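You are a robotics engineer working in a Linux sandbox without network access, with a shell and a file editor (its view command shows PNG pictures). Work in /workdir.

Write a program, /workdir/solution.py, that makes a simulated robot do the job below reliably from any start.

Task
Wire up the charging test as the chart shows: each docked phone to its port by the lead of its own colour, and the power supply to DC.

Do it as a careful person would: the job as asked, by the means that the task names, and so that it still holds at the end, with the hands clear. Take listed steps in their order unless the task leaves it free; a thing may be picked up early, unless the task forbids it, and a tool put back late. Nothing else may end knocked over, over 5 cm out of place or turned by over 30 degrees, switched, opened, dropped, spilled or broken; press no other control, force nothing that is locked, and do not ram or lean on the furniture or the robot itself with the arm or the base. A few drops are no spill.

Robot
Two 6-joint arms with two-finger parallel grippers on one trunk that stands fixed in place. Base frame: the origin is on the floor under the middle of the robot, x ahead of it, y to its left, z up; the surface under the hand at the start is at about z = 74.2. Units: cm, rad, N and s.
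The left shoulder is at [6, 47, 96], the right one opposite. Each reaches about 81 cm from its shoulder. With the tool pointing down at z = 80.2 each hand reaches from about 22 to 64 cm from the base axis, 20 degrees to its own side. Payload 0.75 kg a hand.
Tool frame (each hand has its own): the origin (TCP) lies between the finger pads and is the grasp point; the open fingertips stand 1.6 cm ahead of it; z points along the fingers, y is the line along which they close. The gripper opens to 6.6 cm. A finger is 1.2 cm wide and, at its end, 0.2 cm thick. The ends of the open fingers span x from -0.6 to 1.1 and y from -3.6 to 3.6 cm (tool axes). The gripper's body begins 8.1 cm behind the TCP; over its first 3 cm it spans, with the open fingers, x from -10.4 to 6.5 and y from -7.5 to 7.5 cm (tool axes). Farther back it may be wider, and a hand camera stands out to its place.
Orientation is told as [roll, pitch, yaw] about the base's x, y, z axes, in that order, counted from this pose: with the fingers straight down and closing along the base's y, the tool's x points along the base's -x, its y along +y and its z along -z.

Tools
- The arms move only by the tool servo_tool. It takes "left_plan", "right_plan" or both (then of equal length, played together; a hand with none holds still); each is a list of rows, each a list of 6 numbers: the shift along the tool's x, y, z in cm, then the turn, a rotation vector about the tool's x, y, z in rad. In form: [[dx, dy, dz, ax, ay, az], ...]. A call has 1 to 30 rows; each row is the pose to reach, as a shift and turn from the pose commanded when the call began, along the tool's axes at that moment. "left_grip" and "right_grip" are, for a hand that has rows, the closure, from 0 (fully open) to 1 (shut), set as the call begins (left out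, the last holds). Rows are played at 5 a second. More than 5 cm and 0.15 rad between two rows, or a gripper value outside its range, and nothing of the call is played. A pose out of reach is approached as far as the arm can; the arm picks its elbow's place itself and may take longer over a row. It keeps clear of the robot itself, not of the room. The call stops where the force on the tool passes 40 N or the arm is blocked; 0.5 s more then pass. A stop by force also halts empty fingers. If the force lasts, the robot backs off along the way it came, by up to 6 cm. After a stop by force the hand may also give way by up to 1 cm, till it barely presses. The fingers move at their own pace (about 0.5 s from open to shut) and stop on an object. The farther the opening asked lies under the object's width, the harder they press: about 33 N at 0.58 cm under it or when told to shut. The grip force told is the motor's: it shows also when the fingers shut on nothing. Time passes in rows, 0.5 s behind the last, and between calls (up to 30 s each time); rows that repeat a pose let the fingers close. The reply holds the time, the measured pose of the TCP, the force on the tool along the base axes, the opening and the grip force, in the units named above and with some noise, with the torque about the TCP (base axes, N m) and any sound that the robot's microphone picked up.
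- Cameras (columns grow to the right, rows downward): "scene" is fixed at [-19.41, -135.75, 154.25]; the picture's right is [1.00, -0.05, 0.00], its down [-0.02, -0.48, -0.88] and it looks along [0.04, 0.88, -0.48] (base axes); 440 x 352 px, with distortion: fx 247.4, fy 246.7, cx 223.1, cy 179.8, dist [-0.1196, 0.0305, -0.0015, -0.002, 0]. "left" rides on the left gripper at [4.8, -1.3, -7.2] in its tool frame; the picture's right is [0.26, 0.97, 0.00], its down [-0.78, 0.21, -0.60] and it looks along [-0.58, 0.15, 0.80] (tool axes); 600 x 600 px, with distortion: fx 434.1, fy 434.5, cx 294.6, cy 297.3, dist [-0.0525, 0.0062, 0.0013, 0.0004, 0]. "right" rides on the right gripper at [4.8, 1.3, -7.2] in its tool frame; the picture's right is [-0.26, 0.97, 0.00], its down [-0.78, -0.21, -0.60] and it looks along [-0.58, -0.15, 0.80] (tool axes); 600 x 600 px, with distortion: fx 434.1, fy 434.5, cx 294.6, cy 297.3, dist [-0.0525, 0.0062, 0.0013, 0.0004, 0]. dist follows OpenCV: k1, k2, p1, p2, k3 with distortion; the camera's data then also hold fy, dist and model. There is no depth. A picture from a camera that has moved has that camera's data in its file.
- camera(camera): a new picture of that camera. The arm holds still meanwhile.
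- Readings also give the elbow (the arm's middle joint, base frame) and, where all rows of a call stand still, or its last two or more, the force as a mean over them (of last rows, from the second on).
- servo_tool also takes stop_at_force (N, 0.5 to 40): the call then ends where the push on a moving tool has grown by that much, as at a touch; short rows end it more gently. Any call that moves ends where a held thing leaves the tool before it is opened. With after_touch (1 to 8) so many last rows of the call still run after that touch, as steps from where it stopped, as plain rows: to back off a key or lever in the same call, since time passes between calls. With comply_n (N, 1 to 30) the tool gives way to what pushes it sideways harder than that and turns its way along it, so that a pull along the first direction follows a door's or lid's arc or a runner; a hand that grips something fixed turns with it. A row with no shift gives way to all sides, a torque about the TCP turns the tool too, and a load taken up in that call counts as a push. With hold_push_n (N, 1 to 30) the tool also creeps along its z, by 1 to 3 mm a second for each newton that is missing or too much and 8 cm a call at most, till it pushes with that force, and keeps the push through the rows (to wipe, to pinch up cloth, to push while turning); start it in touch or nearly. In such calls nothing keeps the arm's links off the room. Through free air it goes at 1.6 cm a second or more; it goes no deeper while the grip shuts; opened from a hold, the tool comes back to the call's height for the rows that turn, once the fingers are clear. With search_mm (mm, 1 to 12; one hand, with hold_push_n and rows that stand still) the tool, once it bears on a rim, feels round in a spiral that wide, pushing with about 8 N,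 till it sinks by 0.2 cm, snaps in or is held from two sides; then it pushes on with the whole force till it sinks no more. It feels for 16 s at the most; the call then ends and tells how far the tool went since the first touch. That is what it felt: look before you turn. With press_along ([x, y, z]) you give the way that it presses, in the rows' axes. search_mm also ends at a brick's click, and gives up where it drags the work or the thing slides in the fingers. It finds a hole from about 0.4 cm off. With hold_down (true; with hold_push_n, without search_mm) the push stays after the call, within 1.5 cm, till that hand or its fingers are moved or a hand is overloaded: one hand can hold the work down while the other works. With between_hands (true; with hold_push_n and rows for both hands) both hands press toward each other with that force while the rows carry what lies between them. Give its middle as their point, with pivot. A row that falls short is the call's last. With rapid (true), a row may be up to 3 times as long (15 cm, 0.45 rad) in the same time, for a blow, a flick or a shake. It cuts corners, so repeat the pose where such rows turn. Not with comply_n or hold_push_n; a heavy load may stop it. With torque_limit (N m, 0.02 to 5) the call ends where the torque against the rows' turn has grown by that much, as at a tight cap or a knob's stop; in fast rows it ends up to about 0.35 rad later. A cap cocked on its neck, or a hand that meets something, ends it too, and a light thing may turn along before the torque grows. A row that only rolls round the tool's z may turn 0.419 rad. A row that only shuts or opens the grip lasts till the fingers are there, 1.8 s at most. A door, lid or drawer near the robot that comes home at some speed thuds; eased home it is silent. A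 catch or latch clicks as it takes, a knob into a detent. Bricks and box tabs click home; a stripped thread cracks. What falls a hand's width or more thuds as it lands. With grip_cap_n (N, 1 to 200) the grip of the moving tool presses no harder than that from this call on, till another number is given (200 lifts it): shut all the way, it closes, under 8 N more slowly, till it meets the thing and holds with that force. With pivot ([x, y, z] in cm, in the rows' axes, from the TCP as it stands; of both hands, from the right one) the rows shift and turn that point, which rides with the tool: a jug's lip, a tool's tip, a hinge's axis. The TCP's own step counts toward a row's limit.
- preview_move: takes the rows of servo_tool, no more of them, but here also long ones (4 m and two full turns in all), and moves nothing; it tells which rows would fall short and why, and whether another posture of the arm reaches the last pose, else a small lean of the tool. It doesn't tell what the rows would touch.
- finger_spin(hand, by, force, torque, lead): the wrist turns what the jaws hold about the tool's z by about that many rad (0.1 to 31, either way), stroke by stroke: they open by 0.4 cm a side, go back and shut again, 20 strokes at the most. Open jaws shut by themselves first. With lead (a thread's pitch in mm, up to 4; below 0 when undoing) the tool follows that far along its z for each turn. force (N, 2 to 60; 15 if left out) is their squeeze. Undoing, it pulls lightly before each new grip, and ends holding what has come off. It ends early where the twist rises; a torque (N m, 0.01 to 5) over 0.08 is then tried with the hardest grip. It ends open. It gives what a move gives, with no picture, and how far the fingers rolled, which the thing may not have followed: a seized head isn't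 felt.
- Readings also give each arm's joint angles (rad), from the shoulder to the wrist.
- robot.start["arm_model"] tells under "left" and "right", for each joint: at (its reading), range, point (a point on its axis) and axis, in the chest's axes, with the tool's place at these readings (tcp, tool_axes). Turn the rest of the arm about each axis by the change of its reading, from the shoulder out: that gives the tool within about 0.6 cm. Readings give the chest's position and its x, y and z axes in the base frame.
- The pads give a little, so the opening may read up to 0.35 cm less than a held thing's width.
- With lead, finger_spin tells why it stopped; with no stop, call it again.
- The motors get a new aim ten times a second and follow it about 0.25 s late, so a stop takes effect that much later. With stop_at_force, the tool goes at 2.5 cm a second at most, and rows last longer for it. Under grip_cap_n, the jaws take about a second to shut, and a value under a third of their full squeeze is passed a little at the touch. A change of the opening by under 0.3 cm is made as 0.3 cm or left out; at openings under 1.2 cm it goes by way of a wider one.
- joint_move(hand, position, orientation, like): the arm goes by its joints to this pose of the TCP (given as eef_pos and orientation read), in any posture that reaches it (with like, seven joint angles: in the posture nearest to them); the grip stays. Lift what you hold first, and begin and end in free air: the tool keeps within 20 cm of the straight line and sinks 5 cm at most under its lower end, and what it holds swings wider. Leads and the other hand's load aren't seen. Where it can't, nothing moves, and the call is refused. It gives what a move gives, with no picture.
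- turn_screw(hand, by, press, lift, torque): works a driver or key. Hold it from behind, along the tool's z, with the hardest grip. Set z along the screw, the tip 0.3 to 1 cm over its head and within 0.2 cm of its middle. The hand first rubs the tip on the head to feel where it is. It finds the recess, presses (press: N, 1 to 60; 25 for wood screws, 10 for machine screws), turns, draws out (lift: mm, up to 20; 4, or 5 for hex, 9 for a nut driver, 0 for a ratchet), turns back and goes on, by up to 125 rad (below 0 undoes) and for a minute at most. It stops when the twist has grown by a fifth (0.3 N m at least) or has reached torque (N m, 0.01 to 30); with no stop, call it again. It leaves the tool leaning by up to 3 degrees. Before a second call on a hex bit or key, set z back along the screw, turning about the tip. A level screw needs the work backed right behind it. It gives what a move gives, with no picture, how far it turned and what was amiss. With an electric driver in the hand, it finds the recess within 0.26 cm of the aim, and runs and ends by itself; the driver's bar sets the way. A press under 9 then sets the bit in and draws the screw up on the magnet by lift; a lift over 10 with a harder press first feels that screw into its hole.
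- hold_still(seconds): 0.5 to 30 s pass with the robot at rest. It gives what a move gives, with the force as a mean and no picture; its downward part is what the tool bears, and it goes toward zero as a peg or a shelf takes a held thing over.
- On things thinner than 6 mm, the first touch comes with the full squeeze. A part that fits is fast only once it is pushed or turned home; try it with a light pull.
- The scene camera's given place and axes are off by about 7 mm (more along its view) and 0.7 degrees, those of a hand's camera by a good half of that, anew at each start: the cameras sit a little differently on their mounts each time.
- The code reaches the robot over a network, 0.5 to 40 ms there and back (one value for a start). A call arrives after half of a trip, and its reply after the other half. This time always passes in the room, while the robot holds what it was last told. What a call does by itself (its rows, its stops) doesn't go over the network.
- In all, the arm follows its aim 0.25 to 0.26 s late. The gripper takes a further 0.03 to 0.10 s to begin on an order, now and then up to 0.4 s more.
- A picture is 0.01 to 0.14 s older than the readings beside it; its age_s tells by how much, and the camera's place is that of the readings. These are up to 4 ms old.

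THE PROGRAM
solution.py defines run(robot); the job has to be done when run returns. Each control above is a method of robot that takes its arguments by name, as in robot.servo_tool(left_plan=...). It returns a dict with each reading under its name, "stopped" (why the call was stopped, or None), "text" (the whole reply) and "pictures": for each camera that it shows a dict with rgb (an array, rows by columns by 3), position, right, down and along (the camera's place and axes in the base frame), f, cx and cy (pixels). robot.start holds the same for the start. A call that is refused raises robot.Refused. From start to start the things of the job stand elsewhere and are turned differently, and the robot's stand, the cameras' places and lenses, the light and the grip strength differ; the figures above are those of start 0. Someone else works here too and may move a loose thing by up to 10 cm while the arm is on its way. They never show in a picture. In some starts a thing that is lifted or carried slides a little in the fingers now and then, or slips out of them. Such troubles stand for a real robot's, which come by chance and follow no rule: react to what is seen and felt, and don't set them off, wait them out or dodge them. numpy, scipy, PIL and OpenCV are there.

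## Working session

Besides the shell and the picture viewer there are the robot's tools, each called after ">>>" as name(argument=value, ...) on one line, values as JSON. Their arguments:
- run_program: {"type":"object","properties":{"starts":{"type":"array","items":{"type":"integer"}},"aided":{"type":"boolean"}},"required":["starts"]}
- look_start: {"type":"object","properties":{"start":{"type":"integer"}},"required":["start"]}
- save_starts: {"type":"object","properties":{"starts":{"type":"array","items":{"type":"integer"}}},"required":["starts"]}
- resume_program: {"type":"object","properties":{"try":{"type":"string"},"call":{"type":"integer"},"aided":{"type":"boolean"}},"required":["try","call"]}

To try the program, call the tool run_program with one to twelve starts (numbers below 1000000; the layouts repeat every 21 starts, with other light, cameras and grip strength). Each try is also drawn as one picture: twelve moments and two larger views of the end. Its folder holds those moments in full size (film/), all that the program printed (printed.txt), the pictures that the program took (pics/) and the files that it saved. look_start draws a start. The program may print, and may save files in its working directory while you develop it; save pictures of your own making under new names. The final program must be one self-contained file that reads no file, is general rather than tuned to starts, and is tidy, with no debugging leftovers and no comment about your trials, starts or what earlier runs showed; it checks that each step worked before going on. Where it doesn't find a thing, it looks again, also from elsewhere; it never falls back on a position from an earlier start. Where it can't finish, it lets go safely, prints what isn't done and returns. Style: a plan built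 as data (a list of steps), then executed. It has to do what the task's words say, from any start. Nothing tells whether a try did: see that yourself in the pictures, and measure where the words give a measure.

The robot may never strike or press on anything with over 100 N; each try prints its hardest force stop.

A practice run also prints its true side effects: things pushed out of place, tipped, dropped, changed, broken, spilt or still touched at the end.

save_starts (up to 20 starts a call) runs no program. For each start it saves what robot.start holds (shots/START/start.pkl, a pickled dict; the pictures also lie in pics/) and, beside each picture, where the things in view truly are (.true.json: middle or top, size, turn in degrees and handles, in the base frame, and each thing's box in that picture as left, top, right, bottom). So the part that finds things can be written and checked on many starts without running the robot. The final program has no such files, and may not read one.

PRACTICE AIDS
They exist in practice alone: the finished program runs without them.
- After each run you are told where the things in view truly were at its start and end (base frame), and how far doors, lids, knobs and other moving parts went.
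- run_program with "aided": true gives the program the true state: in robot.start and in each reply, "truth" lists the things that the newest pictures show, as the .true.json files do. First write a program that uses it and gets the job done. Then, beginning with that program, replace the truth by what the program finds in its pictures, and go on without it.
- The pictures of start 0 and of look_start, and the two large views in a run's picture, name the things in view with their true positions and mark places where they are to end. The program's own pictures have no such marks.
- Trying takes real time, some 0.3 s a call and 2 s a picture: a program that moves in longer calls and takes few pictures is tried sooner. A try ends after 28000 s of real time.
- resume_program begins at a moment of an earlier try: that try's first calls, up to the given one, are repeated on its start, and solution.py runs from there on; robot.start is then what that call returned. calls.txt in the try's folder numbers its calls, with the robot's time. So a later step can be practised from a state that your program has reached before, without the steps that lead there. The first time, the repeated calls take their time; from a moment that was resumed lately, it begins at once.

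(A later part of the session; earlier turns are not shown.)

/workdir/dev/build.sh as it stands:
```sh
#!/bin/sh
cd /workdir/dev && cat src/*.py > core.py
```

```bash
cd /workdir/dev && sh build.sh; python3 -c "import core" ; wc -l src/*.py; cat src/9_job.py
```

```text
  103 src/1_geometry.py
  222 src/2_pictures.py
  125 src/3_shapes.py
  245 src/4_arm.py
   91 src/5_calibration.py
  285 src/6_plugs.py
   73 src/7_chart.py
  251 src/8_ways.py
  579 src/9_job.py
 1974 total
# ------------------------------------------------------------ knowing the bench

PLUGS = {colour: [Plug(colour, "slim"), Plug(colour, "wide")] for colour in HUES}
PLUGS["black"] = [Plug("black", "round")]
SURVEY = [((-22, 28, 23), 0, -15), ((-21, 8, 24), 0, 0), ((-16, 6, 11), 25, 20), ((-14, 26, 11), 25, -35)]
SWEEP = grid([-20, -8], [-40, -24, -8, 8, 24, 40], [0])
CHART_VIEWS = [(0, -8, 48), (1, 2, 52), (0, -15, 52), (1, -6, 48), (0, 0, 52), (1, 9, 56)]


class Bench:
    """Looks at the bench, and remembers which plugs are home and where the others were last seen."""

    def __init__(self, robot):
        self.robot = robot
        self.arms = [Arm(robot, name) for name in HANDS]
        self.calibration = Calibration(self.arms)
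        self.sightings, self.home, self.ajar, self.latched = [], [], {}, {}
        self.phones = {colour: np.zeros(len(DOCKS)) for colour in HUES}
        self.rows = {}

    @property
    def boxes(self):
        """What the fingers must keep off: the rig, and the plugs in it with the stiff ends of their leads."""
        plugs = [[apply(step.socket, [(-5, -1, -0.6), (0, 1, 0.6)])] for step in self.home + list(self.ajar)]
        return np.vstack([RIG_BOXES] + plugs)

    @property
    def pops(self):
        """How often a plug has been heard to come out of a socket."""
        return sum(arm.pops for arm in self.arms)

    def use(self, arm):
        """Gets the other arm out of this one's way."""
        for other in self.arms:
            if other is not arm:
                other.park()
        return arm

    def nearest_arm(self, point):
        return max(self.arms, key=lambda arm: arm.slack(tool_pose(point, (0, 0, 0))))

    def look(self, arm):
        view = arm.view()
        self.calibration.see_rig(arm, view)
        return view

    def look_at(self, arm, point, distance, tilt=0):
        """A view of a point from above, or as much more from the front as the arm's reach needs."""
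        poses = [arm.vantage(point, distance, (tilt + more) * DEG) for more in (0, 8, 16, 24)]
        self.use(arm).travel(next((pose for pose in poses if arm.slack(pose) > 0), poses[-1]), opening=OPEN_WIDTH)
        if arm.astray:
            arm.reset()
        return self.look(arm)

    def take_in(self, arm, view):
        """Learns all that a view with an open hand shows. Tells whether it shows the rig."""
        self.calibration.see_fingers(arm, view)
        if not self.calibration.see_rig(arm, view):
            return False
        for colour, counts in dock_colours(view).items():
            self.phones[colour] += counts
        self.note_rows(view)
        if view.camera[2, 3] > 22:
            for colour in PLUGS:
                self.note(view, colour)
        return True

    def survey(self):
        """Calibrates each arm on the rig, noting all else on the way. Returns each phone's dock."""
        found = {arm: int(self.take_in(arm, arm.view(self.robot.start["pictures"][arm.name]))) for arm in self.arms}
        for aside in (0, 8, -8):
            for arm in [arm for arm in self.arms if aside == 0 or found[arm] < 3]:
                for place, tilt, yaw in SURVEY:
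                    place = np.add(place, aside * Y) * [1, arm.side, 1]
                    place[2] = place[2] if found[arm] > 1 else max(place[2], 22)
                    self.use(arm).travel(tool_pose(place, (0, -tilt * DEG, arm.side * yaw * DEG)))
                    found[arm] += self.take_in(arm, arm.view())
        phones = pair_off(self.phones, DOCKS, 6)
        if min(found.values()) < 3 or phones is None:
            raise Trouble("the cameras do not make out the charger and the docked phones")
        return phones

    def note_rows(self, view):
        for colour, likenesses in read_rows(view).items():
            if likenesses.max() > self.rows.get(colour, np.zeros(1)).max():
                self.rows[colour] = likenesses

    def read_chart(self):
        """The port that the chart gives for each colour."""
        views = [(self.arms[hand], CHART_MIDDLE + aside * Y + Z, distance) for hand, aside, distance in CHART_VIEWS]
        views.sort(key=lambda view: -min(view[0].slack(view[0].vantage(*view[1:], 45 * DEG)), 2))
        while not pair_off(self.rows, DIGITS, 0.6):
            if not views:
                raise Trouble("the chart cannot be read")
            self.note_rows(self.look_at(*views.pop(0), 45))
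        return pair_off(self.rows, DIGITS, 0.6)

    def loose(self, plug):
        """How many plugs of this sort are not in a socket."""
        return (2 if plug.colour == "black" else 1) - sum(step.plug is plug for step in self.home)

    def note(self, view, colour, expected=None):
        """Remembers and returns the loose plugs of a colour in the view; an expected one may be half hidden."""
        plugs = [plug for plug in PLUGS[colour] if self.loose(plug)]
        if not plugs:
            return []
        known = [old for old in self.sightings if old.plug.colour == colour]
        fresh = []
        for new in find_plugs(view, plugs, self.boxes, [old.place for old in known if old.score >= SURE]):
            on_mat = abs(new.place[1]) < MAT_SIDE and new.place[0] < -0.8
            if expected and new.score < 0.7 and np.linalg.norm(new.place - expected.place) < 2.5:
                turned = abs(wrap(heading(new.pose) - heading(expected.pose))) > 2
                fresh.append(Sighting(expected.plug, expected.pose if turned else new.pose, max(new.score, SURE)))
            elif on_mat or new.score > 0.7:
                fresh.append(new)
        self.forget(expected, *(old for old in known if old.gone_from(view)))
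        for new in reversed(fresh):
            only = new.score > 0.8 and self.loose(new.plug) == 1
            same = [old for old in self.sightings if old.plug.colour == colour
                    and (np.linalg.norm(new.place - old.place) < 2 or only and old.plug is new.plug)]
            if new.score >= SURE or all(old.score < SURE for old in same):
                self.forget(*same)
                self.sightings.append(new)
        return fresh

    def forget(self, *sightings):
        self.sightings = [kept for kept in self.sightings if all(kept is not other for other in sightings)]

    def known(self, plug, least=SURE):
        """The likeliest sightings of the loose plugs of this sort."""
        sightings = [seen for seen in self.sightings if seen.plug is plug and seen.score >= least]
        return sorted(sightings, key=lambda seen: -seen.score)[:self.loose(plug)]

    def recall(self, step, least=SURE):
        """The likeliest sighting of the step's plug; of a lead's two like ends, the one to the step's side."""
        return max(self.known(step.plug, least), key=lambda seen: step.side * seen.place[1], default=None)

    def sweep(self, colour, near):
        """Looks over the mat for plugs of a colour, one view at a time, outward from this point."""
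        for point in sorted(SWEEP, key=lambda point: np.linalg.norm(point - near)):
            yield self.note(self.look_at(self.nearest_arm(point), point, 28), colour)

    def locate(self, step):
        """A fresh sighting of the step's plug from above, with its view."""
        plug, known = step.plug, self.recall(step)
        sweep = self.sweep(plug.colour, known.place if known else step.socket[:3, 3])
        for _ in range(len(SWEEP) + 8):
            if len(self.known(plug)) < self.loose(plug) and next(sweep, None) is not None:
                continue
            known = self.recall(step, FAINT)
            if known is None:
                break
            count = len(self.known(plug, FAINT))
            choice = choose_grasp(self.arms, known, step.seat, self.boxes)
            view = self.look_at(choice[0].arm if choice else self.nearest_arm(known.place), known.place, 22)
            fresh = self.note(view, plug.colour, known)
            for colour in PLUGS.keys() - {plug.colour}:
                self.note(view, colour)
            known = self.recall(step, FAINT)
            if any(known is sighting for sighting in fresh) and len(self.known(plug, FAINT)) >= count:
                return known, view
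        raise Hopeless("it is nowhere to be seen")

    def clear_place(self, grasp, step, start, view=None, least=0):
        """A clear place on the mat, at least this far from the start, from which a plug can be plugged in."""
        tethers = [other.socket[:3, 3] for other in self.home if other.plug.colour == step.plug.colour]
        places, costs = resting_places(self.arms, grasp, step.seat, start, tethers, least)
        view = view or self.look_at(grasp.arm, np.median(places[:, :3, 3], axis=0) + 2 * X, 27)
        room = grid(np.arange(-3.5, 3.1, 0.25), np.arange(-2.6, 2.7, 0.2), [-0.2])
        weights = np.exp(-0.5 * ((room[:, 0] / 2) ** 2 + (room[:, 1] / 1.8) ** 2))
        points = np.array([apply(pose, room) for pose in places])
        blocked = np.maximum(view.at(clutter_in(view), points), 0.2 * (1 - view.at(view.clear, points)))
        for index in np.argsort(costs + 40 * blocked @ weights / weights.sum()):
            if grasp.strain(places[index], self.boxes) < np.inf:
                return places[index]
        raise Trouble("there is no place to set it down")

    def inspect(self, step, arm=None):
        """Looks whether the step's plug is home, stands out of its socket, or is not there. Returns the view.

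        One that cannot be made out counts as home if it snapped in and nothing has popped out since.
        """
        self.ajar.pop(step, None)
        self.home = [other for other in self.home if other is not step]
        point = step.seat[:3, 3] - X
        for aside in (0, 4, -4):
            view = self.look_at(arm if arm and not aside else self.nearest_arm(point), point + aside * Y, 18)
            seen = find_in_seat(view, step.plug, step.seat)
            if step.done_by(seen):
                self.ajar.pop(step, None)
                self.home.append(step)
                return view
            if step.begun_by(seen):
                self.ajar[step] = seen
        if step not in self.ajar and self.latched.get(step) == self.pops:
            self.home.append(step)
        return view

    def look_over(self, steps):
        """Inspects all these steps from left to right, with one view for neighbours where it serves."""
        view = None
        for step in sorted(steps, key=lambda step: -step.socket[1, 3]):
            if view is None or step not in self.home or not step.done_by(find_in_seat(view, step.plug, step.seat)):
                view = self.inspect(step)


# --------------------------------------------------------------- handling plugs

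PUSHES = (4, 8, 12, 15, 17, 19, 21, 23, 25, 27)
LONGEST_LEAD = 7.6
PLAIN = 0.6


class Hold:
    """A plug in a hand, with its pose in the tool's axes; lean makes up for the way the arm yields at a touch."""

    def __init__(self, bench, grasp, pose):
        self.bench, self.arm, self.plug = bench, grasp.arm, grasp.plug
        along = unit(pose[:3, 0] * [1, 0, 1])
        across = Y * np.sign(pose[1, 1])
        self.held = frame(pose[:3, 3] * [1, 0, 1], np.c_[along, across, np.cross(along, across)])
        self.cov = spread(inv(self.arm.mount) @ self.held, [0.1, 0.04, 0.08, 0.03, 0.05, 0.02])
        self.lean = np.array([0.06 * self.arm.side, 0.02])
        self.support, self.misses = 0.45, 0

    def check(self):
        if not self.plug.fills(self.arm.width):
            raise Trouble("it is no longer squarely in the fingers")

    def measure(self, doubt):
        """Finds the plug anew in a picture that shows it plainly; doubt is how far it may have slid."""
        self.check()
        arm, view = self.arm, self.bench.look(self.arm)
        sides = (int(np.sign(arm.mount[1, 3])),) if self.plug.colour in HUES else (1, -1)
        mask_fingers(view, inv(arm.mount), arm.width, 2, sides)
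        guess = inv(arm.mount) @ self.held
        slide = np.array([1, 0.2, 1, 0.2, 1, 0.2])
        pose, cov, support = refine(view, self.plug, guess, self.cov + spread(guess, slide * doubt))
        if support < PLAIN:
            wider = refine(view, self.plug, guess, self.cov + spread(guess, [0.3, 0.04, 0.2, 0.04, 0.2, 0.04]), True)
            if wider[2] > max(PLAIN, support + 0.08):
                pose, cov, support = wider
        if support > min(PLAIN, self.support):
            self.held, self.cov, self.support = arm.mount @ pose, cov, support
        self.misses = 0 if support > 0.45 else self.misses + 1
        if self.misses == 3:
            raise Trouble("it does not lie in the fingers as it should")

    def tool_for(self, socket, offset):
        """The tool's pose that puts the plug's tip this far from the socket, square to it."""
        return socket @ frame(offset) @ inv(self.held @ self.plug.nose)

    def tip(self, socket):
        return (inv(socket) @ self.arm.pose @ self.held @ self.plug.nose)[:3, 3]

    def check_way(self, socket):
        seated = self.tool_for(socket, self.plug.kind.tip * X)
        blocked = meets(apply(seated, hand_points(self.arm.width)) - 0.3 * X, RIG_BOXES)
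        if blocked or self.arm.slack(seated) < 0.1 or tool_angles(seated)[1] < -54 * DEG:
            raise Trouble("it has slid too far in the fingers")

    def approach(self, socket):
        """Brings the tip to the socket's mouth in a steady forward run. Tells whether it is centred there."""
        arm = self.arm
        arm.move(self.tool_for(socket, (-5, 0, 0.8)), self.tool_for(socket, (-3, 0, 0)), pace=1.2, rest=0)
        arm.nudge(np.r_[1.3, -self.tip(socket)[1:]])
        self.measure(0.06)
        self.check_way(socket)
        tip = self.tip(socket)
        for _ in range(16):
            arm.nudge(np.r_[0.22, np.clip(0.5 * (self.lean - tip[1:]), -0.12, 0.12)])
            before, tip = tip, self.tip(socket)
            if tip[0] > -0.05 or -0.2 < tip[0] < before[0] + 0.08:
                break
        self.check()
        self.lean -= 0.5 * np.clip(tip[1:], -0.15, 0.15)
        return tip[0] > -0.3 and np.abs(tip[1:]).max() < 0.15

    def push(self, socket):
        """Pushes straight in, harder and harder, until the plug snaps home or strays; then eases off."""
        arm, start = self.arm, self.arm.pose
        lag, first = arm.aim - arm.joints, self.tip(socket)[0]
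        depth, level, stops = first, 0, 0
        while level < len(PUSHES) and stops < 3 and not arm.snapped:
            follow = arm.joints_for(shifted(start, max(depth - first, 0) * X), arm.joints) + lag
            point = apply(socket, self.tip(socket))
            for aside in np.arange(0, 0.6, 0.04):
                aim = follow + arm.give(PUSHES[level] * (X - arm.side * aside * Y), point)
                if np.linalg.norm((arm.pose_at(aim) - arm.pose)[:3, 3]) < LONGEST_LEAD - 0.7 * stops:
                    break
            stops += not arm.glide(aim, rest=1 if level < 3 else 4)
            tip = self.tip(socket)
            if np.abs(tip[1:]).max() > 0.3 or tip[0] > self.plug.kind.tip + 0.5:
                break
            if level < 3 or tip[0] < depth + 0.06:
                level += 1
            depth = max(depth, tip[0])
        arm.glide(arm.joints + (0 if arm.snapped else lag), rest=2)

    def withdraw(self, socket):
        """Draws the tip back out of the socket. Tells whether it came."""
        for _ in range(4):
            self.arm.nudge(-1.5 * X)
            if self.tip(socket)[0] < -0.8:
                return True
        self.arm.glide(self.arm.joints)
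        return self.tip(socket)[0] < 0.2

    def plug_in(self, socket):
        """Returns once the socket has taken the plug."""
        arm = self.arm
        self.measure(0.03)
        self.check_way(socket)
        arm.travel(self.tool_for(socket, (-5.5, 0, 3)), 8, pace=2.5)
        arm.snapped = False
        for _ in range(5):
            self.measure(0.04)
            if self.approach(socket):
                self.push(socket)
            if arm.snapped or not self.withdraw(socket):
                return
            arm.move(self.tool_for(socket, (-5.5, 0, 1.5)), pace=1)
        raise Trouble("it does not go in")


def let_go(arm):
    arm.grip(arm.width + 0.8)
    back = -arm.pose[:3, 2] * [1, 1, 0]
    arm.move(shifted(arm.aimed, 3 * Z), shifted(arm.pose, 8 * Z + 4 * back), pace=1.5)


def lower(arm, goal, height=6):
    """Carries what the hand holds, at this height, to where the tool has this pose just over the mat."""
    arm.travel(shifted(goal, 2 * Z), height, pace=2.5)
    arm.move(shifted(arm.aimed, goal[:3, 3] - arm.pose[:3, 3]), pace=0.7)


def tip_over(bench, grasp, place, way):
    """Sets down a plug that was taken standing on its edge, leaning to this side so that it falls flat."""
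    if place is None:
        raise Trouble("it is not squarely in the fingers")
    poses = [shifted(place, roll * Z) @ frame(turn=way * roll * X) for roll in (0.6, 0.4, 0.2)]
    lower(grasp.arm, next((pose for pose in poses if grasp.strain(pose, bench.boxes) < np.inf), place) @ grasp.tool)


def abandon(bench, grasp, start):
    """Lays whatever the hand still holds back where it came from, but clear of the sockets."""
    arm, held = grasp.arm, grasp.arm.width > 0.03
    pose = start @ frame(-1.5 * X) if held else arm.pose @ inv(grasp.tool)
    place = lying(grasp.plug, (np.clip(pose[0, 3], -22, -8), pose[1, 3]), heading(pose))
    bench.sightings.append(Sighting(grasp.plug, place, 1.0))
    try:
        if held:
            if arm.pose[0, 3] > -6:
                arm.nudge(-3 * X)
            lower(arm, place @ grasp.tool, 9)
    finally:
        let_go(arm)


def slacken(bench, grasp, pose):
    """Moves a plug that is held askew back along its lead, which eases the twist on it."""
    back = -3 * pose[:3, 0]
    if grasp.strain(shifted(pose, back), bench.boxes) < np.inf and pose[0, 3] + back[0] > MAT_FRONT:
        grasp.arm.nudge(back + 0.2 * Z)


def take(bench, grasp, sighting):
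    """Closes in on a plug by sight and shuts the fingers on it. Returns its pose in the tool's axes."""
    arm, seen = grasp.arm, sighting
    goal, up = grasp.pose_of(seen) @ grasp.tool, Z
    arm.travel(shifted(goal, 4 * Z), 10, opening=grasp.opening)
    if arm.astray:
        raise Trouble("the hand did not get there")
    if grasp.by_body:
        seen, cov = find_again(bench.look(arm), seen)
        goal, up = grasp.suited_to(seen, bench.boxes)
    arm.move(shifted(goal, 2.5 * up), shifted(goal, 1.2 * up), pace=1.5)
    if grasp.by_body:
        seen, _ = find_again(bench.look(arm), seen, cov)
        goal, up = grasp.suited_to(seen, bench.boxes)
    arm.correct(shifted(goal, np.clip((arm.pose - goal)[2, 3], 0.8, 1.1) * up))
    arm.settle(goal)
    arm.grip(0)
    least, most = (0.55, 2 * grasp.half + 0.6) if grasp.by_body else (0.02, 0.7)
    if not least < arm.width < most:
        raise Trouble("the fingers did not close on it")
    return inv(arm.pose) @ seen.pose


def tow(arm, way):
    """Pulls what the hand holds this far, bit by bit, and eases off if it does not follow."""
    start, aimed = arm.pose, arm.aimed
    for part in np.linspace(0, 1, int(np.linalg.norm(way) / 1.8) + 2)[1:]:
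        arm.move(shifted(aimed, part * way), pace=1, rest=0)
        if (shifted(start, part * way) - arm.pose)[:3, 3] @ unit(way) > 2.4 and -arm.force @ unit(way) > 13:
            arm.glide(arm.joints)
            raise Trouble("it is held fast")


def pick_up(bench, grasp, sighting):
    """Takes a plug, draws it out from under what is over it, and lifts it. Returns its pose in the tool's axes."""
    arm = bench.use(grasp.arm)
    try:
        held = take(bench, grasp, sighting)
        if grasp.by_body and arm.width > 2 * grasp.half + 0.03:
            slacken(bench, grasp, sighting.level)
            raise Trouble("it did not lie flat")
        if grasp.drag:
            tow(arm, (grasp.drawn(sighting.level) - sighting.level)[:3, 3] + 0.3 * Z)
        arm.move(shifted(arm.aimed, (4.9 + 0.6 * max(-grasp.spot[0, 3], 0)) * Z), pace=1.3)
    except Trouble:
        if sighting.score <= SURE and arm.width < 0.55:
            bench.forget(sighting)
        let_go(arm)
        raise
    bench.forget(sighting)
    return held


# -------------------------------------------------------------------- the job

MOST_GOES, MOST_FAILURES, ROUNDS = 10, 4, 3


@dataclass(eq=False)
class Step:
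    """Put this plug into this socket; of a lead's two like ends, take the one to this side."""
    stage: int
    plug: Plug
    name: str
    socket: np.ndarray
    side: int = 1

    def __str__(self):
        return f"{self.plug} into {self.name}"

    @property
    def seat(self):
        return self.socket @ frame(-self.plug.kind.half[0] * X)

    def done_by(self, sighting):
        return sighting.score > SURE and np.linalg.norm(sighting.place - self.seat[:3, 3]) < 0.25

    def begun_by(self, sighting):
        tip = (inv(self.socket) @ sighting.pose @ self.plug.nose)[:3, 3]
        return sighting.score > SURE and tip[0] > -0.2 and np.abs(tip[1:]).max() < 0.5


def harm(bench, first, later):
    """How likely the first step's lead is to fall across the later step's plug, to twist it or to drag it away."""
    moved, waiting = bench.recall(first), bench.recall(later)
    if first is later or moved is None or waiting is None:
        return 0.0
    parts = np.linspace(0, 1, 30)
    start, end = first.socket[:2, 3] - (3, 0), apply(moved.level, -11 * X)[:2]
    misses = np.linalg.norm(start + parts[:, None] * (end - start) - waiting.place[:2], axis=1)
    cover = np.max(np.exp(-0.5 * (misses / (2.5 + 1.5 * parts)) ** 2) * np.interp(parts, [0, 0.4], [3, 1]))
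    if first.plug.colour != later.plug.colour:
        return cover
    stop = handover(bench.arms, waiting, later.seat)
    loops = (moved.place[1] - waiting.place[1]) * (first.socket[1, 3] - later.socket[1, 3]) < 0
    span = 0 if stop is None else max(np.linalg.norm(stop - first.socket[:3, 3]) - 15, 0)
    twist_risk = 0.4 * (stop is not None) + (0.014 if loops else 0.004) * span ** 2
    return cover + twist_risk + 0.04 * max(np.linalg.norm(waiting.place - first.socket[:3, 3]) - 25, 0)


def tidiest(bench, steps):
    """The steps in the order in which the fewest loose plugs get buried."""
    harms = np.array([[harm(bench, first, later) for later in steps] for first in steps])
    orders = np.array(list(itertools.permutations(range(len(steps)))))
    first, later = np.triu_indices(len(steps), 1)
    hands = np.array([bench.nearest_arm(step.socket[:3, 3]).side for step in steps])
    costs = harms[orders[:, first], orders[:, later]].sum(1) + 0.005 * np.abs(np.diff(hands[orders])).sum(1)
    return [steps[index] for index in orders[np.argmin(costs)]]


def make_plan(bench, phones, chart):
    """The steps: both ends of the phones' leads, then both ends of the supply's."""
    def port(stage, plug, name):
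        return Step(stage, plug, f"port {name}", frame((CHARGER[0][0], PORTS[name], PORT_Z)))

    steps = []
    for colour, name in chart.items():
        slim, wide = PLUGS[colour]
        steps += [Step(1, slim, f"the {colour} phone", frame((0, phones[colour], DOCK_SOCKET_Z))), port(1, wide, name)]
    power, = PLUGS["black"]
    outlet = Step(2, power, "the supply", frame((SUPPLY[0][0], OUTLET, OUTLET_Z)), side=-1)
    return tidiest(bench, steps) + [port(2, power, "DC"), outlet]


def choose(bench, step, failed, go):
    """Where the step's plug is, a view of it, how to take it, and whether it can then be plugged in at once."""
    sighting, view = (bench.ajar.pop(step), None) if step in bench.ajar else bench.locate(step)
    around = view and Surroundings(view, sighting)
    choice = choose_grasp(bench.arms, sighting, step.seat, bench.boxes, around, failed, 2 + 0.5 * go)
    if choice is None:
        raise Hopeless("no hand can get at it")
    grasp, direct = choice
    return sighting, view, grasp if around else replace(grasp, drag=3), direct


def handle(bench, step, sighting, view, grasp, direct, go):
    """Takes a plug and plugs it in, or else lays it where and as that can be done."""
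    arm, start = grasp.arm, grasp.drawn(sighting.level)
    place = None if direct else bench.clear_place(grasp, step, start)
    held = pick_up(bench, grasp, sighting)
    try:
        if grasp.by_body and not step.plug.fills(arm.width):
            place = bench.clear_place(grasp, step, start, view, least=6) if direct and view else place
            tip_over(bench, grasp, place, (-1) ** go)
        elif direct:
            Hold(bench, grasp, held).plug_in(step.socket)
            bench.latched[step] = bench.pops if arm.snapped else None
        else:
            lower(arm, place @ grasp.tool)
    except Trouble:
        abandon(bench, grasp, start)
        raise
    let_go(arm)
    if place is None:
        bench.inspect(step, arm)
    else:
        bench.sightings.append(Sighting(step.plug, place, 1.0))


def connect(bench, step):
    """Works at a step until its plug is seen to be home, or too many goes in a row have failed."""
    failed = []
    for go in range(MOST_GOES):
        if step in bench.home or len(failed) == MOST_FAILURES:
            return
        grasp = None
        try:
            sighting, view, grasp, direct = choose(bench, step, failed, go)
            handle(bench, step, sighting, view, grasp, direct, go)
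            failed.clear()
        except Trouble as trouble:
            print(f"{step}: {trouble}")
            if isinstance(trouble, Hopeless):
                return
            failed += [grasp] if grasp else []


def attempt(action, *arguments):
    """Does something that moves an empty hand, once more if it is stopped."""
    for _ in range(2):
        try:
            return action(*arguments)
        except Trouble as trouble:
            print(trouble)


def execute(bench, plan):
    """Goes through the plan stage by stage, looks over the work after each, and makes good what is amiss."""
    for stage in sorted({step.stage for step in plan}):
        due = [step for step in plan if step.stage <= stage]
        for _ in range(ROUNDS):
            for step in due:
                connect(bench, step)
            attempt(bench.look_over, due)
            if all(step in bench.home for step in due):
                break


def run(robot):
    bench = Bench(robot)
    try:
        phones = bench.survey()
        plan = make_plan(bench, phones, bench.read_chart())
    except Trouble as trouble:
        print("Not done: any of the wiring, as", trouble)
    else:
        execute(bench, plan)
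        for step in plan:
            if step not in bench.home:
                print("Not done:", step)
    for arm in bench.arms:
        attempt(arm.park)
```

```bash
cd /workdir/dev && cat src/8_ways.py
```

```text
# --------------------------------------------------------- ways to take a plug

FINGER_END = 1.647
CORD = 0.25
MAT_FRONT, MAT_SIDE = -25, 39
SLACK_LEAD, TAUT_LEAD = 20, 35
BODY_TILTS, BODY_SPOTS = (30, 36, 22, 41, 17, 12, 46, 3), (0.6, 0.9, 0.2, -0.2)
CORD_TILTS, CORD_ROLLS = (10, 0, 20, 32), (0, 22, -22)
GRIPPER = np.vstack([grid(np.linspace(-10.4, 6.5, 9), np.linspace(-7.5, 7.5, 9), [-8.1]),
                     grid([4, 6.5], [-3, 0, 3], [-5.5])])


def hand_points(opening):
    """Points on the tapered fingers and on the gripper's body, in tool axes."""
    back, along, out, side = grid(np.arange(0, 7, 0.6), np.linspace(0, 1, 5), [0, 0.5, 1], [1, -1]).T
    fingers = np.c_[along - 0.15 + back * (0.56 * along - 0.35),
                    side * (opening / 2 + out * (0.2 + 0.41 * back)),
                    FINGER_END - back]
    return np.vstack([fingers, GRIPPER])


def meets(points, boxes):
    points = np.reshape(points, (-1, 1, 3))
    return ((points > boxes[:, 0] - 0.2) & (points < boxes[:, 1] + 0.2)).all(2).any()


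@dataclass
class Grasp:
    """How a hand takes a plug.

    The spot, in the plug's axes, is where the fingers' front corners come. They close on
    something of this half width, from this gap, and draw it back by drag before lifting.
    """
    arm: Arm
    plug: Plug
    tilt: float
    spot: np.ndarray
    half: float
    gap: float
    drag: float = 0.0

    @property
    def by_body(self):
        return self.half > CORD

    @property
    def opening(self):
        return 2 * (self.half + self.gap)

    @property
    def tool(self):
        """The tool's pose in the plug's axes."""
        height = FINGER_END * np.cos(self.tilt) + 0.95 * np.sin(self.tilt) - self.plug.kind.half[2]
        return self.spot @ tool_pose((-1.6 * np.sin(self.tilt), 0, height), (0, -self.tilt, 0))

    def likeness(self, other):
        same_spot = np.allclose(self.spot, other.spot, atol=0.2)
        return 1.2 * (self.by_body == other.by_body) + 0.3 * (self.arm is other.arm) + 0.5 * same_spot

    def pose_of(self, sighting):
        """The plug's pose that this grasp goes by."""
        return sighting.stance if self.by_body else sighting.level

    def suited_to(self, sighting, boxes):
        """The tool's pose that follows the plug's pitch and roll as far as it can, and the way to come from."""
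        roll = sighting.roll if 0.15 < abs(sighting.roll) < 1.3 else 0.0
        rolls = np.linspace(np.clip(roll, -0.75, 0.75), 0, 9)
        flat = frame(sighting.place, heading(sighting.pose) * Z)
        poses = [pose @ frame(turn=roll * X) for roll in rolls for pose in (sighting.stance, flat)]
        pose = next((pose for pose in poses if self.strain(pose, boxes) < np.inf), flat)
        tool = pose @ frame(np.clip(2 * pose[2, 1], -1, 1) * (self.gap - 0.3) * Y) @ self.tool
        lowest = apply(tool, hand_points(self.opening))[:, 2].min()
        return shifted(tool, max(-lowest, 0) * Z), unit(np.cross(flat[:3, 0], pose[:3, 1]))

    def drawn(self, pose, part=1.0):
        """The plug's pose after this part of the drag."""
        return shifted(pose, -part * self.drag * unit((pose @ self.spot)[:3, 0] * [1, 1, 0]))

    def strain(self, pose, boxes=RIG_BOXES):
        """How awkward it is to come down on the plug at this pose; endless if the hand would meet anything."""
        points = apply(pose @ self.tool, hand_points(self.opening))
        if points[-len(GRIPPER):, 2].min() < 0 or meets(points + np.arange(5)[:, None, None] * Z, boxes):
            return np.inf
        return self.arm.strain(pose @ self.tool)

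    def plugging_strain(self, seat):
        return max(self.strain(shifted(seat, 0.15 * X)), self.arm.strain(shifted(seat, -3 * X) @ self.tool))


def body_holds(plug, gaps=(0.7, 0.35)):
    """Each (spot, half width, gap) for taking a plug by its body, with what speaks against it."""
    return [((frame(along * X), plug.kind.half[1], gap), abs(along - 0.6) + (0.7 - gap))
            for along in BODY_SPOTS for gap in gaps]


def clutter_in(view):
    """How surely each pixel shows a lead; what the fingers hide counts a little."""
    black = cv2.morphologyEx(lead_mask(view, "black"), cv2.MORPH_OPEN, np.ones((3, 3)))
    return np.where(view.clear > 0, np.maximum(view.coloured(), black), np.float32(0.07))


class Surroundings:
    """What lies on and around a plug, as a view from above shows it."""

    def __init__(self, view, sighting):
        self.view, self.plug, self.pose = view, sighting.plug, sighting.level
        self.lead, self.lead_shows = trace_lead(view, sighting)
        to_camera = inv(view.camera) @ sighting.pose

        def filled(*clouds):
            image = np.zeros(view.clear.shape, np.uint8)
            for cloud in clouds:
                corners = np.int32(np.round(view.pixels(apply(to_camera, cloud))))
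                cv2.fillConvexPoly(image, cv2.convexHull(corners), 1)
            return image > 0

        cord = [apply(spot, grid([-0.4, 0.4], [-0.35, 0.35], [-0.35, 0])) for spot in self.lead]
        tip = apply(self.plug.nose, grid([-1, 0.3], np.array([-1, 1]) * (self.plug.kind.blade + 0.2), [-0.4, 0.2]))
        own = filled(self.plug.body * 1.15, self.plug.sleeve * [1, 1.3, 1.3], tip, *cord)
        foreign = cv2.erode(view.foreign(self.plug.colour), np.ones((2, 2)))
        self.clutter = np.where(own, foreign, clutter_in(view))
        alike = lead_mask(view, self.plug.colour) * view.clear > 0.5
        touching = np.uint8(alike & ~own & filled(self.plug.body * [1.9, 1.8, 1.5]))
        touching = cv2.findNonZero(cv2.erode(touching, np.ones((4, 4))))
        if touching is not None:
            cv2.fillConvexPoly(self.clutter, cv2.convexHull(touching), 1)

    def clutter_at(self, points):
        return self.view.at(self.clutter, apply(self.pose, points))

    def hindrance(self, spot, half, gap):
        """How much lies where the fingers would come down, and how much would be caught between them."""
        lengthwise, crosswise = np.linspace(-1.8, 0.2, 11), np.linspace(-1, 1, 17)
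        weights = np.where(lengthwise > -1.1, 1, 0.3)

        def blocked(reach):
            points = apply(spot, grid(lengthwise, reach * crosswise, [0]))
            widths = 2 * reach * self.clutter_at(points).reshape(len(lengthwise), -1).mean(1)
            return weights * ramp(widths, 0.06, 0.4)

        wide, narrow = blocked(half + gap + 0.2), blocked(half)
        return 4 * wide.max() + 4 * wide.mean() + 4 * narrow.mean()

    def drag(self, spot, boxes):
        """How far the plug must be drawn back to come out from under what is over it, ahead of this spot."""
        nose = self.plug.nose[0, 3]
        line = [(x, 0, 0) for x in np.arange(-1.4, nose, 0.2)] + [pose[:3, 3] for pose in self.lead]
        line = np.array([point for point in line if point[0] > spot[0, 3] - 0.5])
        points = line[:, None] + np.linspace(-1, 1, 9)[:, None] * (self.plug.kind.half[1] + 0.2) * Y
        if self.clutter_at(points).mean(1).max() < 0.2 and not meets(apply(self.pose, points) + 2.7 * Z, boxes):
            return 0.0
        return min(nose - spot[0, 3] + 2.5, max((self.pose @ spot)[0, 3] - MAT_FRONT, 2))

    def holds(self):
        """Each (spot, half width, gap) at which the plug can be taken, with what speaks against it."""
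        holds = body_holds(self.plug)
        for index, roll in itertools.product(range(1, len(self.lead) - 2), CORD_ROLLS):
            cost = 1 + 0.1 * index + 0.08 * abs(roll) + 4 * (1 - self.lead_shows[index:index + 3].mean())
            holds.append(((self.lead[index] @ frame(turn=roll * DEG * X), CORD, 0.45), cost))
        return [(hold, cost + self.hindrance(*hold)) for hold, cost in holds]


def plugging_grasps(arms, plug, seat):
    """For each arm and tilt that allow it, the best grasp for putting the plug into its seat, and its cost."""
    found = []
    for arm, (rank, tilt) in itertools.product(arms, enumerate(BODY_TILTS)):
        grasps = [(Grasp(arm, plug, tilt * DEG, *hold), cost) for hold, cost in body_holds(plug, [0.7])]
        costs = [cost + 0.3 * rank + grasp.plugging_strain(seat) for grasp, cost in grasps]
        if min(costs) < np.inf:
            found.append((grasps[np.argmin(costs)][0], min(costs)))
    return found


def choose_grasp(arms, sighting, seat, boxes, around=None, failed=(), detour=2.0):
    """The best grasp of a lying plug, and whether it also serves to plug it in; None if there is none."""
    plug = sighting.plug
    holds = around.holds() if around else body_holds(plug, [0.7])
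    able = [grasp.arm for grasp, _ in plugging_grasps(arms, plug, seat)]
    options = []
    for (hold, cost), arm in itertools.product(holds, arms):
        for rank, tilt in enumerate(BODY_TILTS if hold[1] > CORD else CORD_TILTS):
            grasp = Grasp(arm, plug, tilt * DEG, *hold)
            own = cost + sum(grasp.likeness(old) for old in failed)
            handing_on = 0 if arm in able else 1.2 if grasp.by_body else 2.0
            options.append((own + 0.12 * rank + detour + handing_on, grasp, False))
            if grasp.by_body and arm in able:
                options.append((own + 0.3 * rank, grasp, True))
    best, chosen = np.inf, None
    for cost, grasp, direct in sorted(options, key=lambda option: option[0]):
        pose = grasp.pose_of(sighting)
        if cost - 0.3 < best and grasp.arm.strain(pose @ grasp.tool) < np.inf:
            grasp.drag = around.drag(grasp.spot, boxes) if around else 0.0
            parts = (0, 0.5, 1) if grasp.drag else (0,)
            cost += max(grasp.strain(grasp.drawn(pose, part), boxes) for part in parts)
            cost += grasp.plugging_strain(seat) if direct else 0
            if cost < best:
                best, chosen = cost, (grasp, direct)
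    return chosen


def level_poses(places, yaws):
    poses = np.tile(np.eye(4), (len(places), 1, 1))
    poses[:, :3, :3], poses[:, :3, 3] = Rotation.from_rotvec(yaws[:, None] * Z).as_matrix(), places
    return poses


def prospects(arms, plug, seat, start):
    """Places on the mat, how the plug would head if brought to each, and how ill that suits plugging it in.

    Let go, a plug swings into line with its stiff lead.
    """
    places = grid(np.arange(-21, -8), np.arange(1 - MAT_SIDE, MAT_SIDE), [plug.kind.half[2]])
    away = places - apply(start, -15 * X)
    swung = np.arctan2(away[:, 1], away[:, 0])
    takers = plugging_grasps(arms, plug, seat)
    if not takers:
        raise Hopeless("neither hand reaches the socket")
    ways = np.array([level_poses(places, swung + turn * DEG) for turn in (-20, 20)])
    strains = [taker.arm.strain(ways @ taker.tool, 1.0) + 0.25 * cost for taker, cost in takers]
    unfit = 1.2 * np.min(strains, axis=0).max(0) + 0.5 * np.maximum(np.abs(swung) - 1, 0)
    return places, swung, unfit + 0.15 * np.maximum(13 - np.linalg.norm(away, axis=1), 0)


def handover(arms, sighting, seat):
    """Where a plug will have to be set down on the way to its seat; None if one hand can do it all."""
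    takers = plugging_grasps(arms, sighting.plug, seat)
    costs = np.array([(cost, taker.arm.strain(sighting.level @ taker.tool)) for taker, cost in takers])
    if not takers or costs.sum(1).min() < costs[:, 0].min() + 1.5:
        return None
    places, _, unfit = prospects(arms, sighting.plug, seat, sighting.level)
    return places[np.argmin(unfit + 0.04 * np.linalg.norm(places - sighting.place, axis=1))]


def resting_places(arms, grasp, seat, start, tethers, least):
    """The poses on the mat to which this grasp may best bring the plug, and what speaks against each.

    A tether is where the lead's other end is fast. Far from it, a looped lead twists the plug onto its edge.
    """
    places, swung, unfit = prospects(arms, grasp.plug, seat, start)
    poses = level_poses(places, np.clip(swung, -75 * DEG, 75 * DEG))
    far = np.linalg.norm(places - start[:3, 3], axis=1)
    costs = unfit + 0.04 * far if grasp.by_body else 0.1 * unfit + 0.2 * far
    costs += 0.3 * grasp.arm.strain(poses @ grasp.tool) + np.maximum(least - far, 0)
    costs += 0.2 * np.maximum(np.abs(places[:, 1]) + 9 - MAT_SIDE, 0)
    for tether in tethers:
        spans = np.linalg.norm(places - tether, axis=1)
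        costs += 0.12 * np.maximum(spans - SLACK_LEAD, 0) + 2 * np.maximum(spans - TAUT_LEAD, 0)
    best = np.argsort(costs)[:130]
    return poses[best], costs[best]
```

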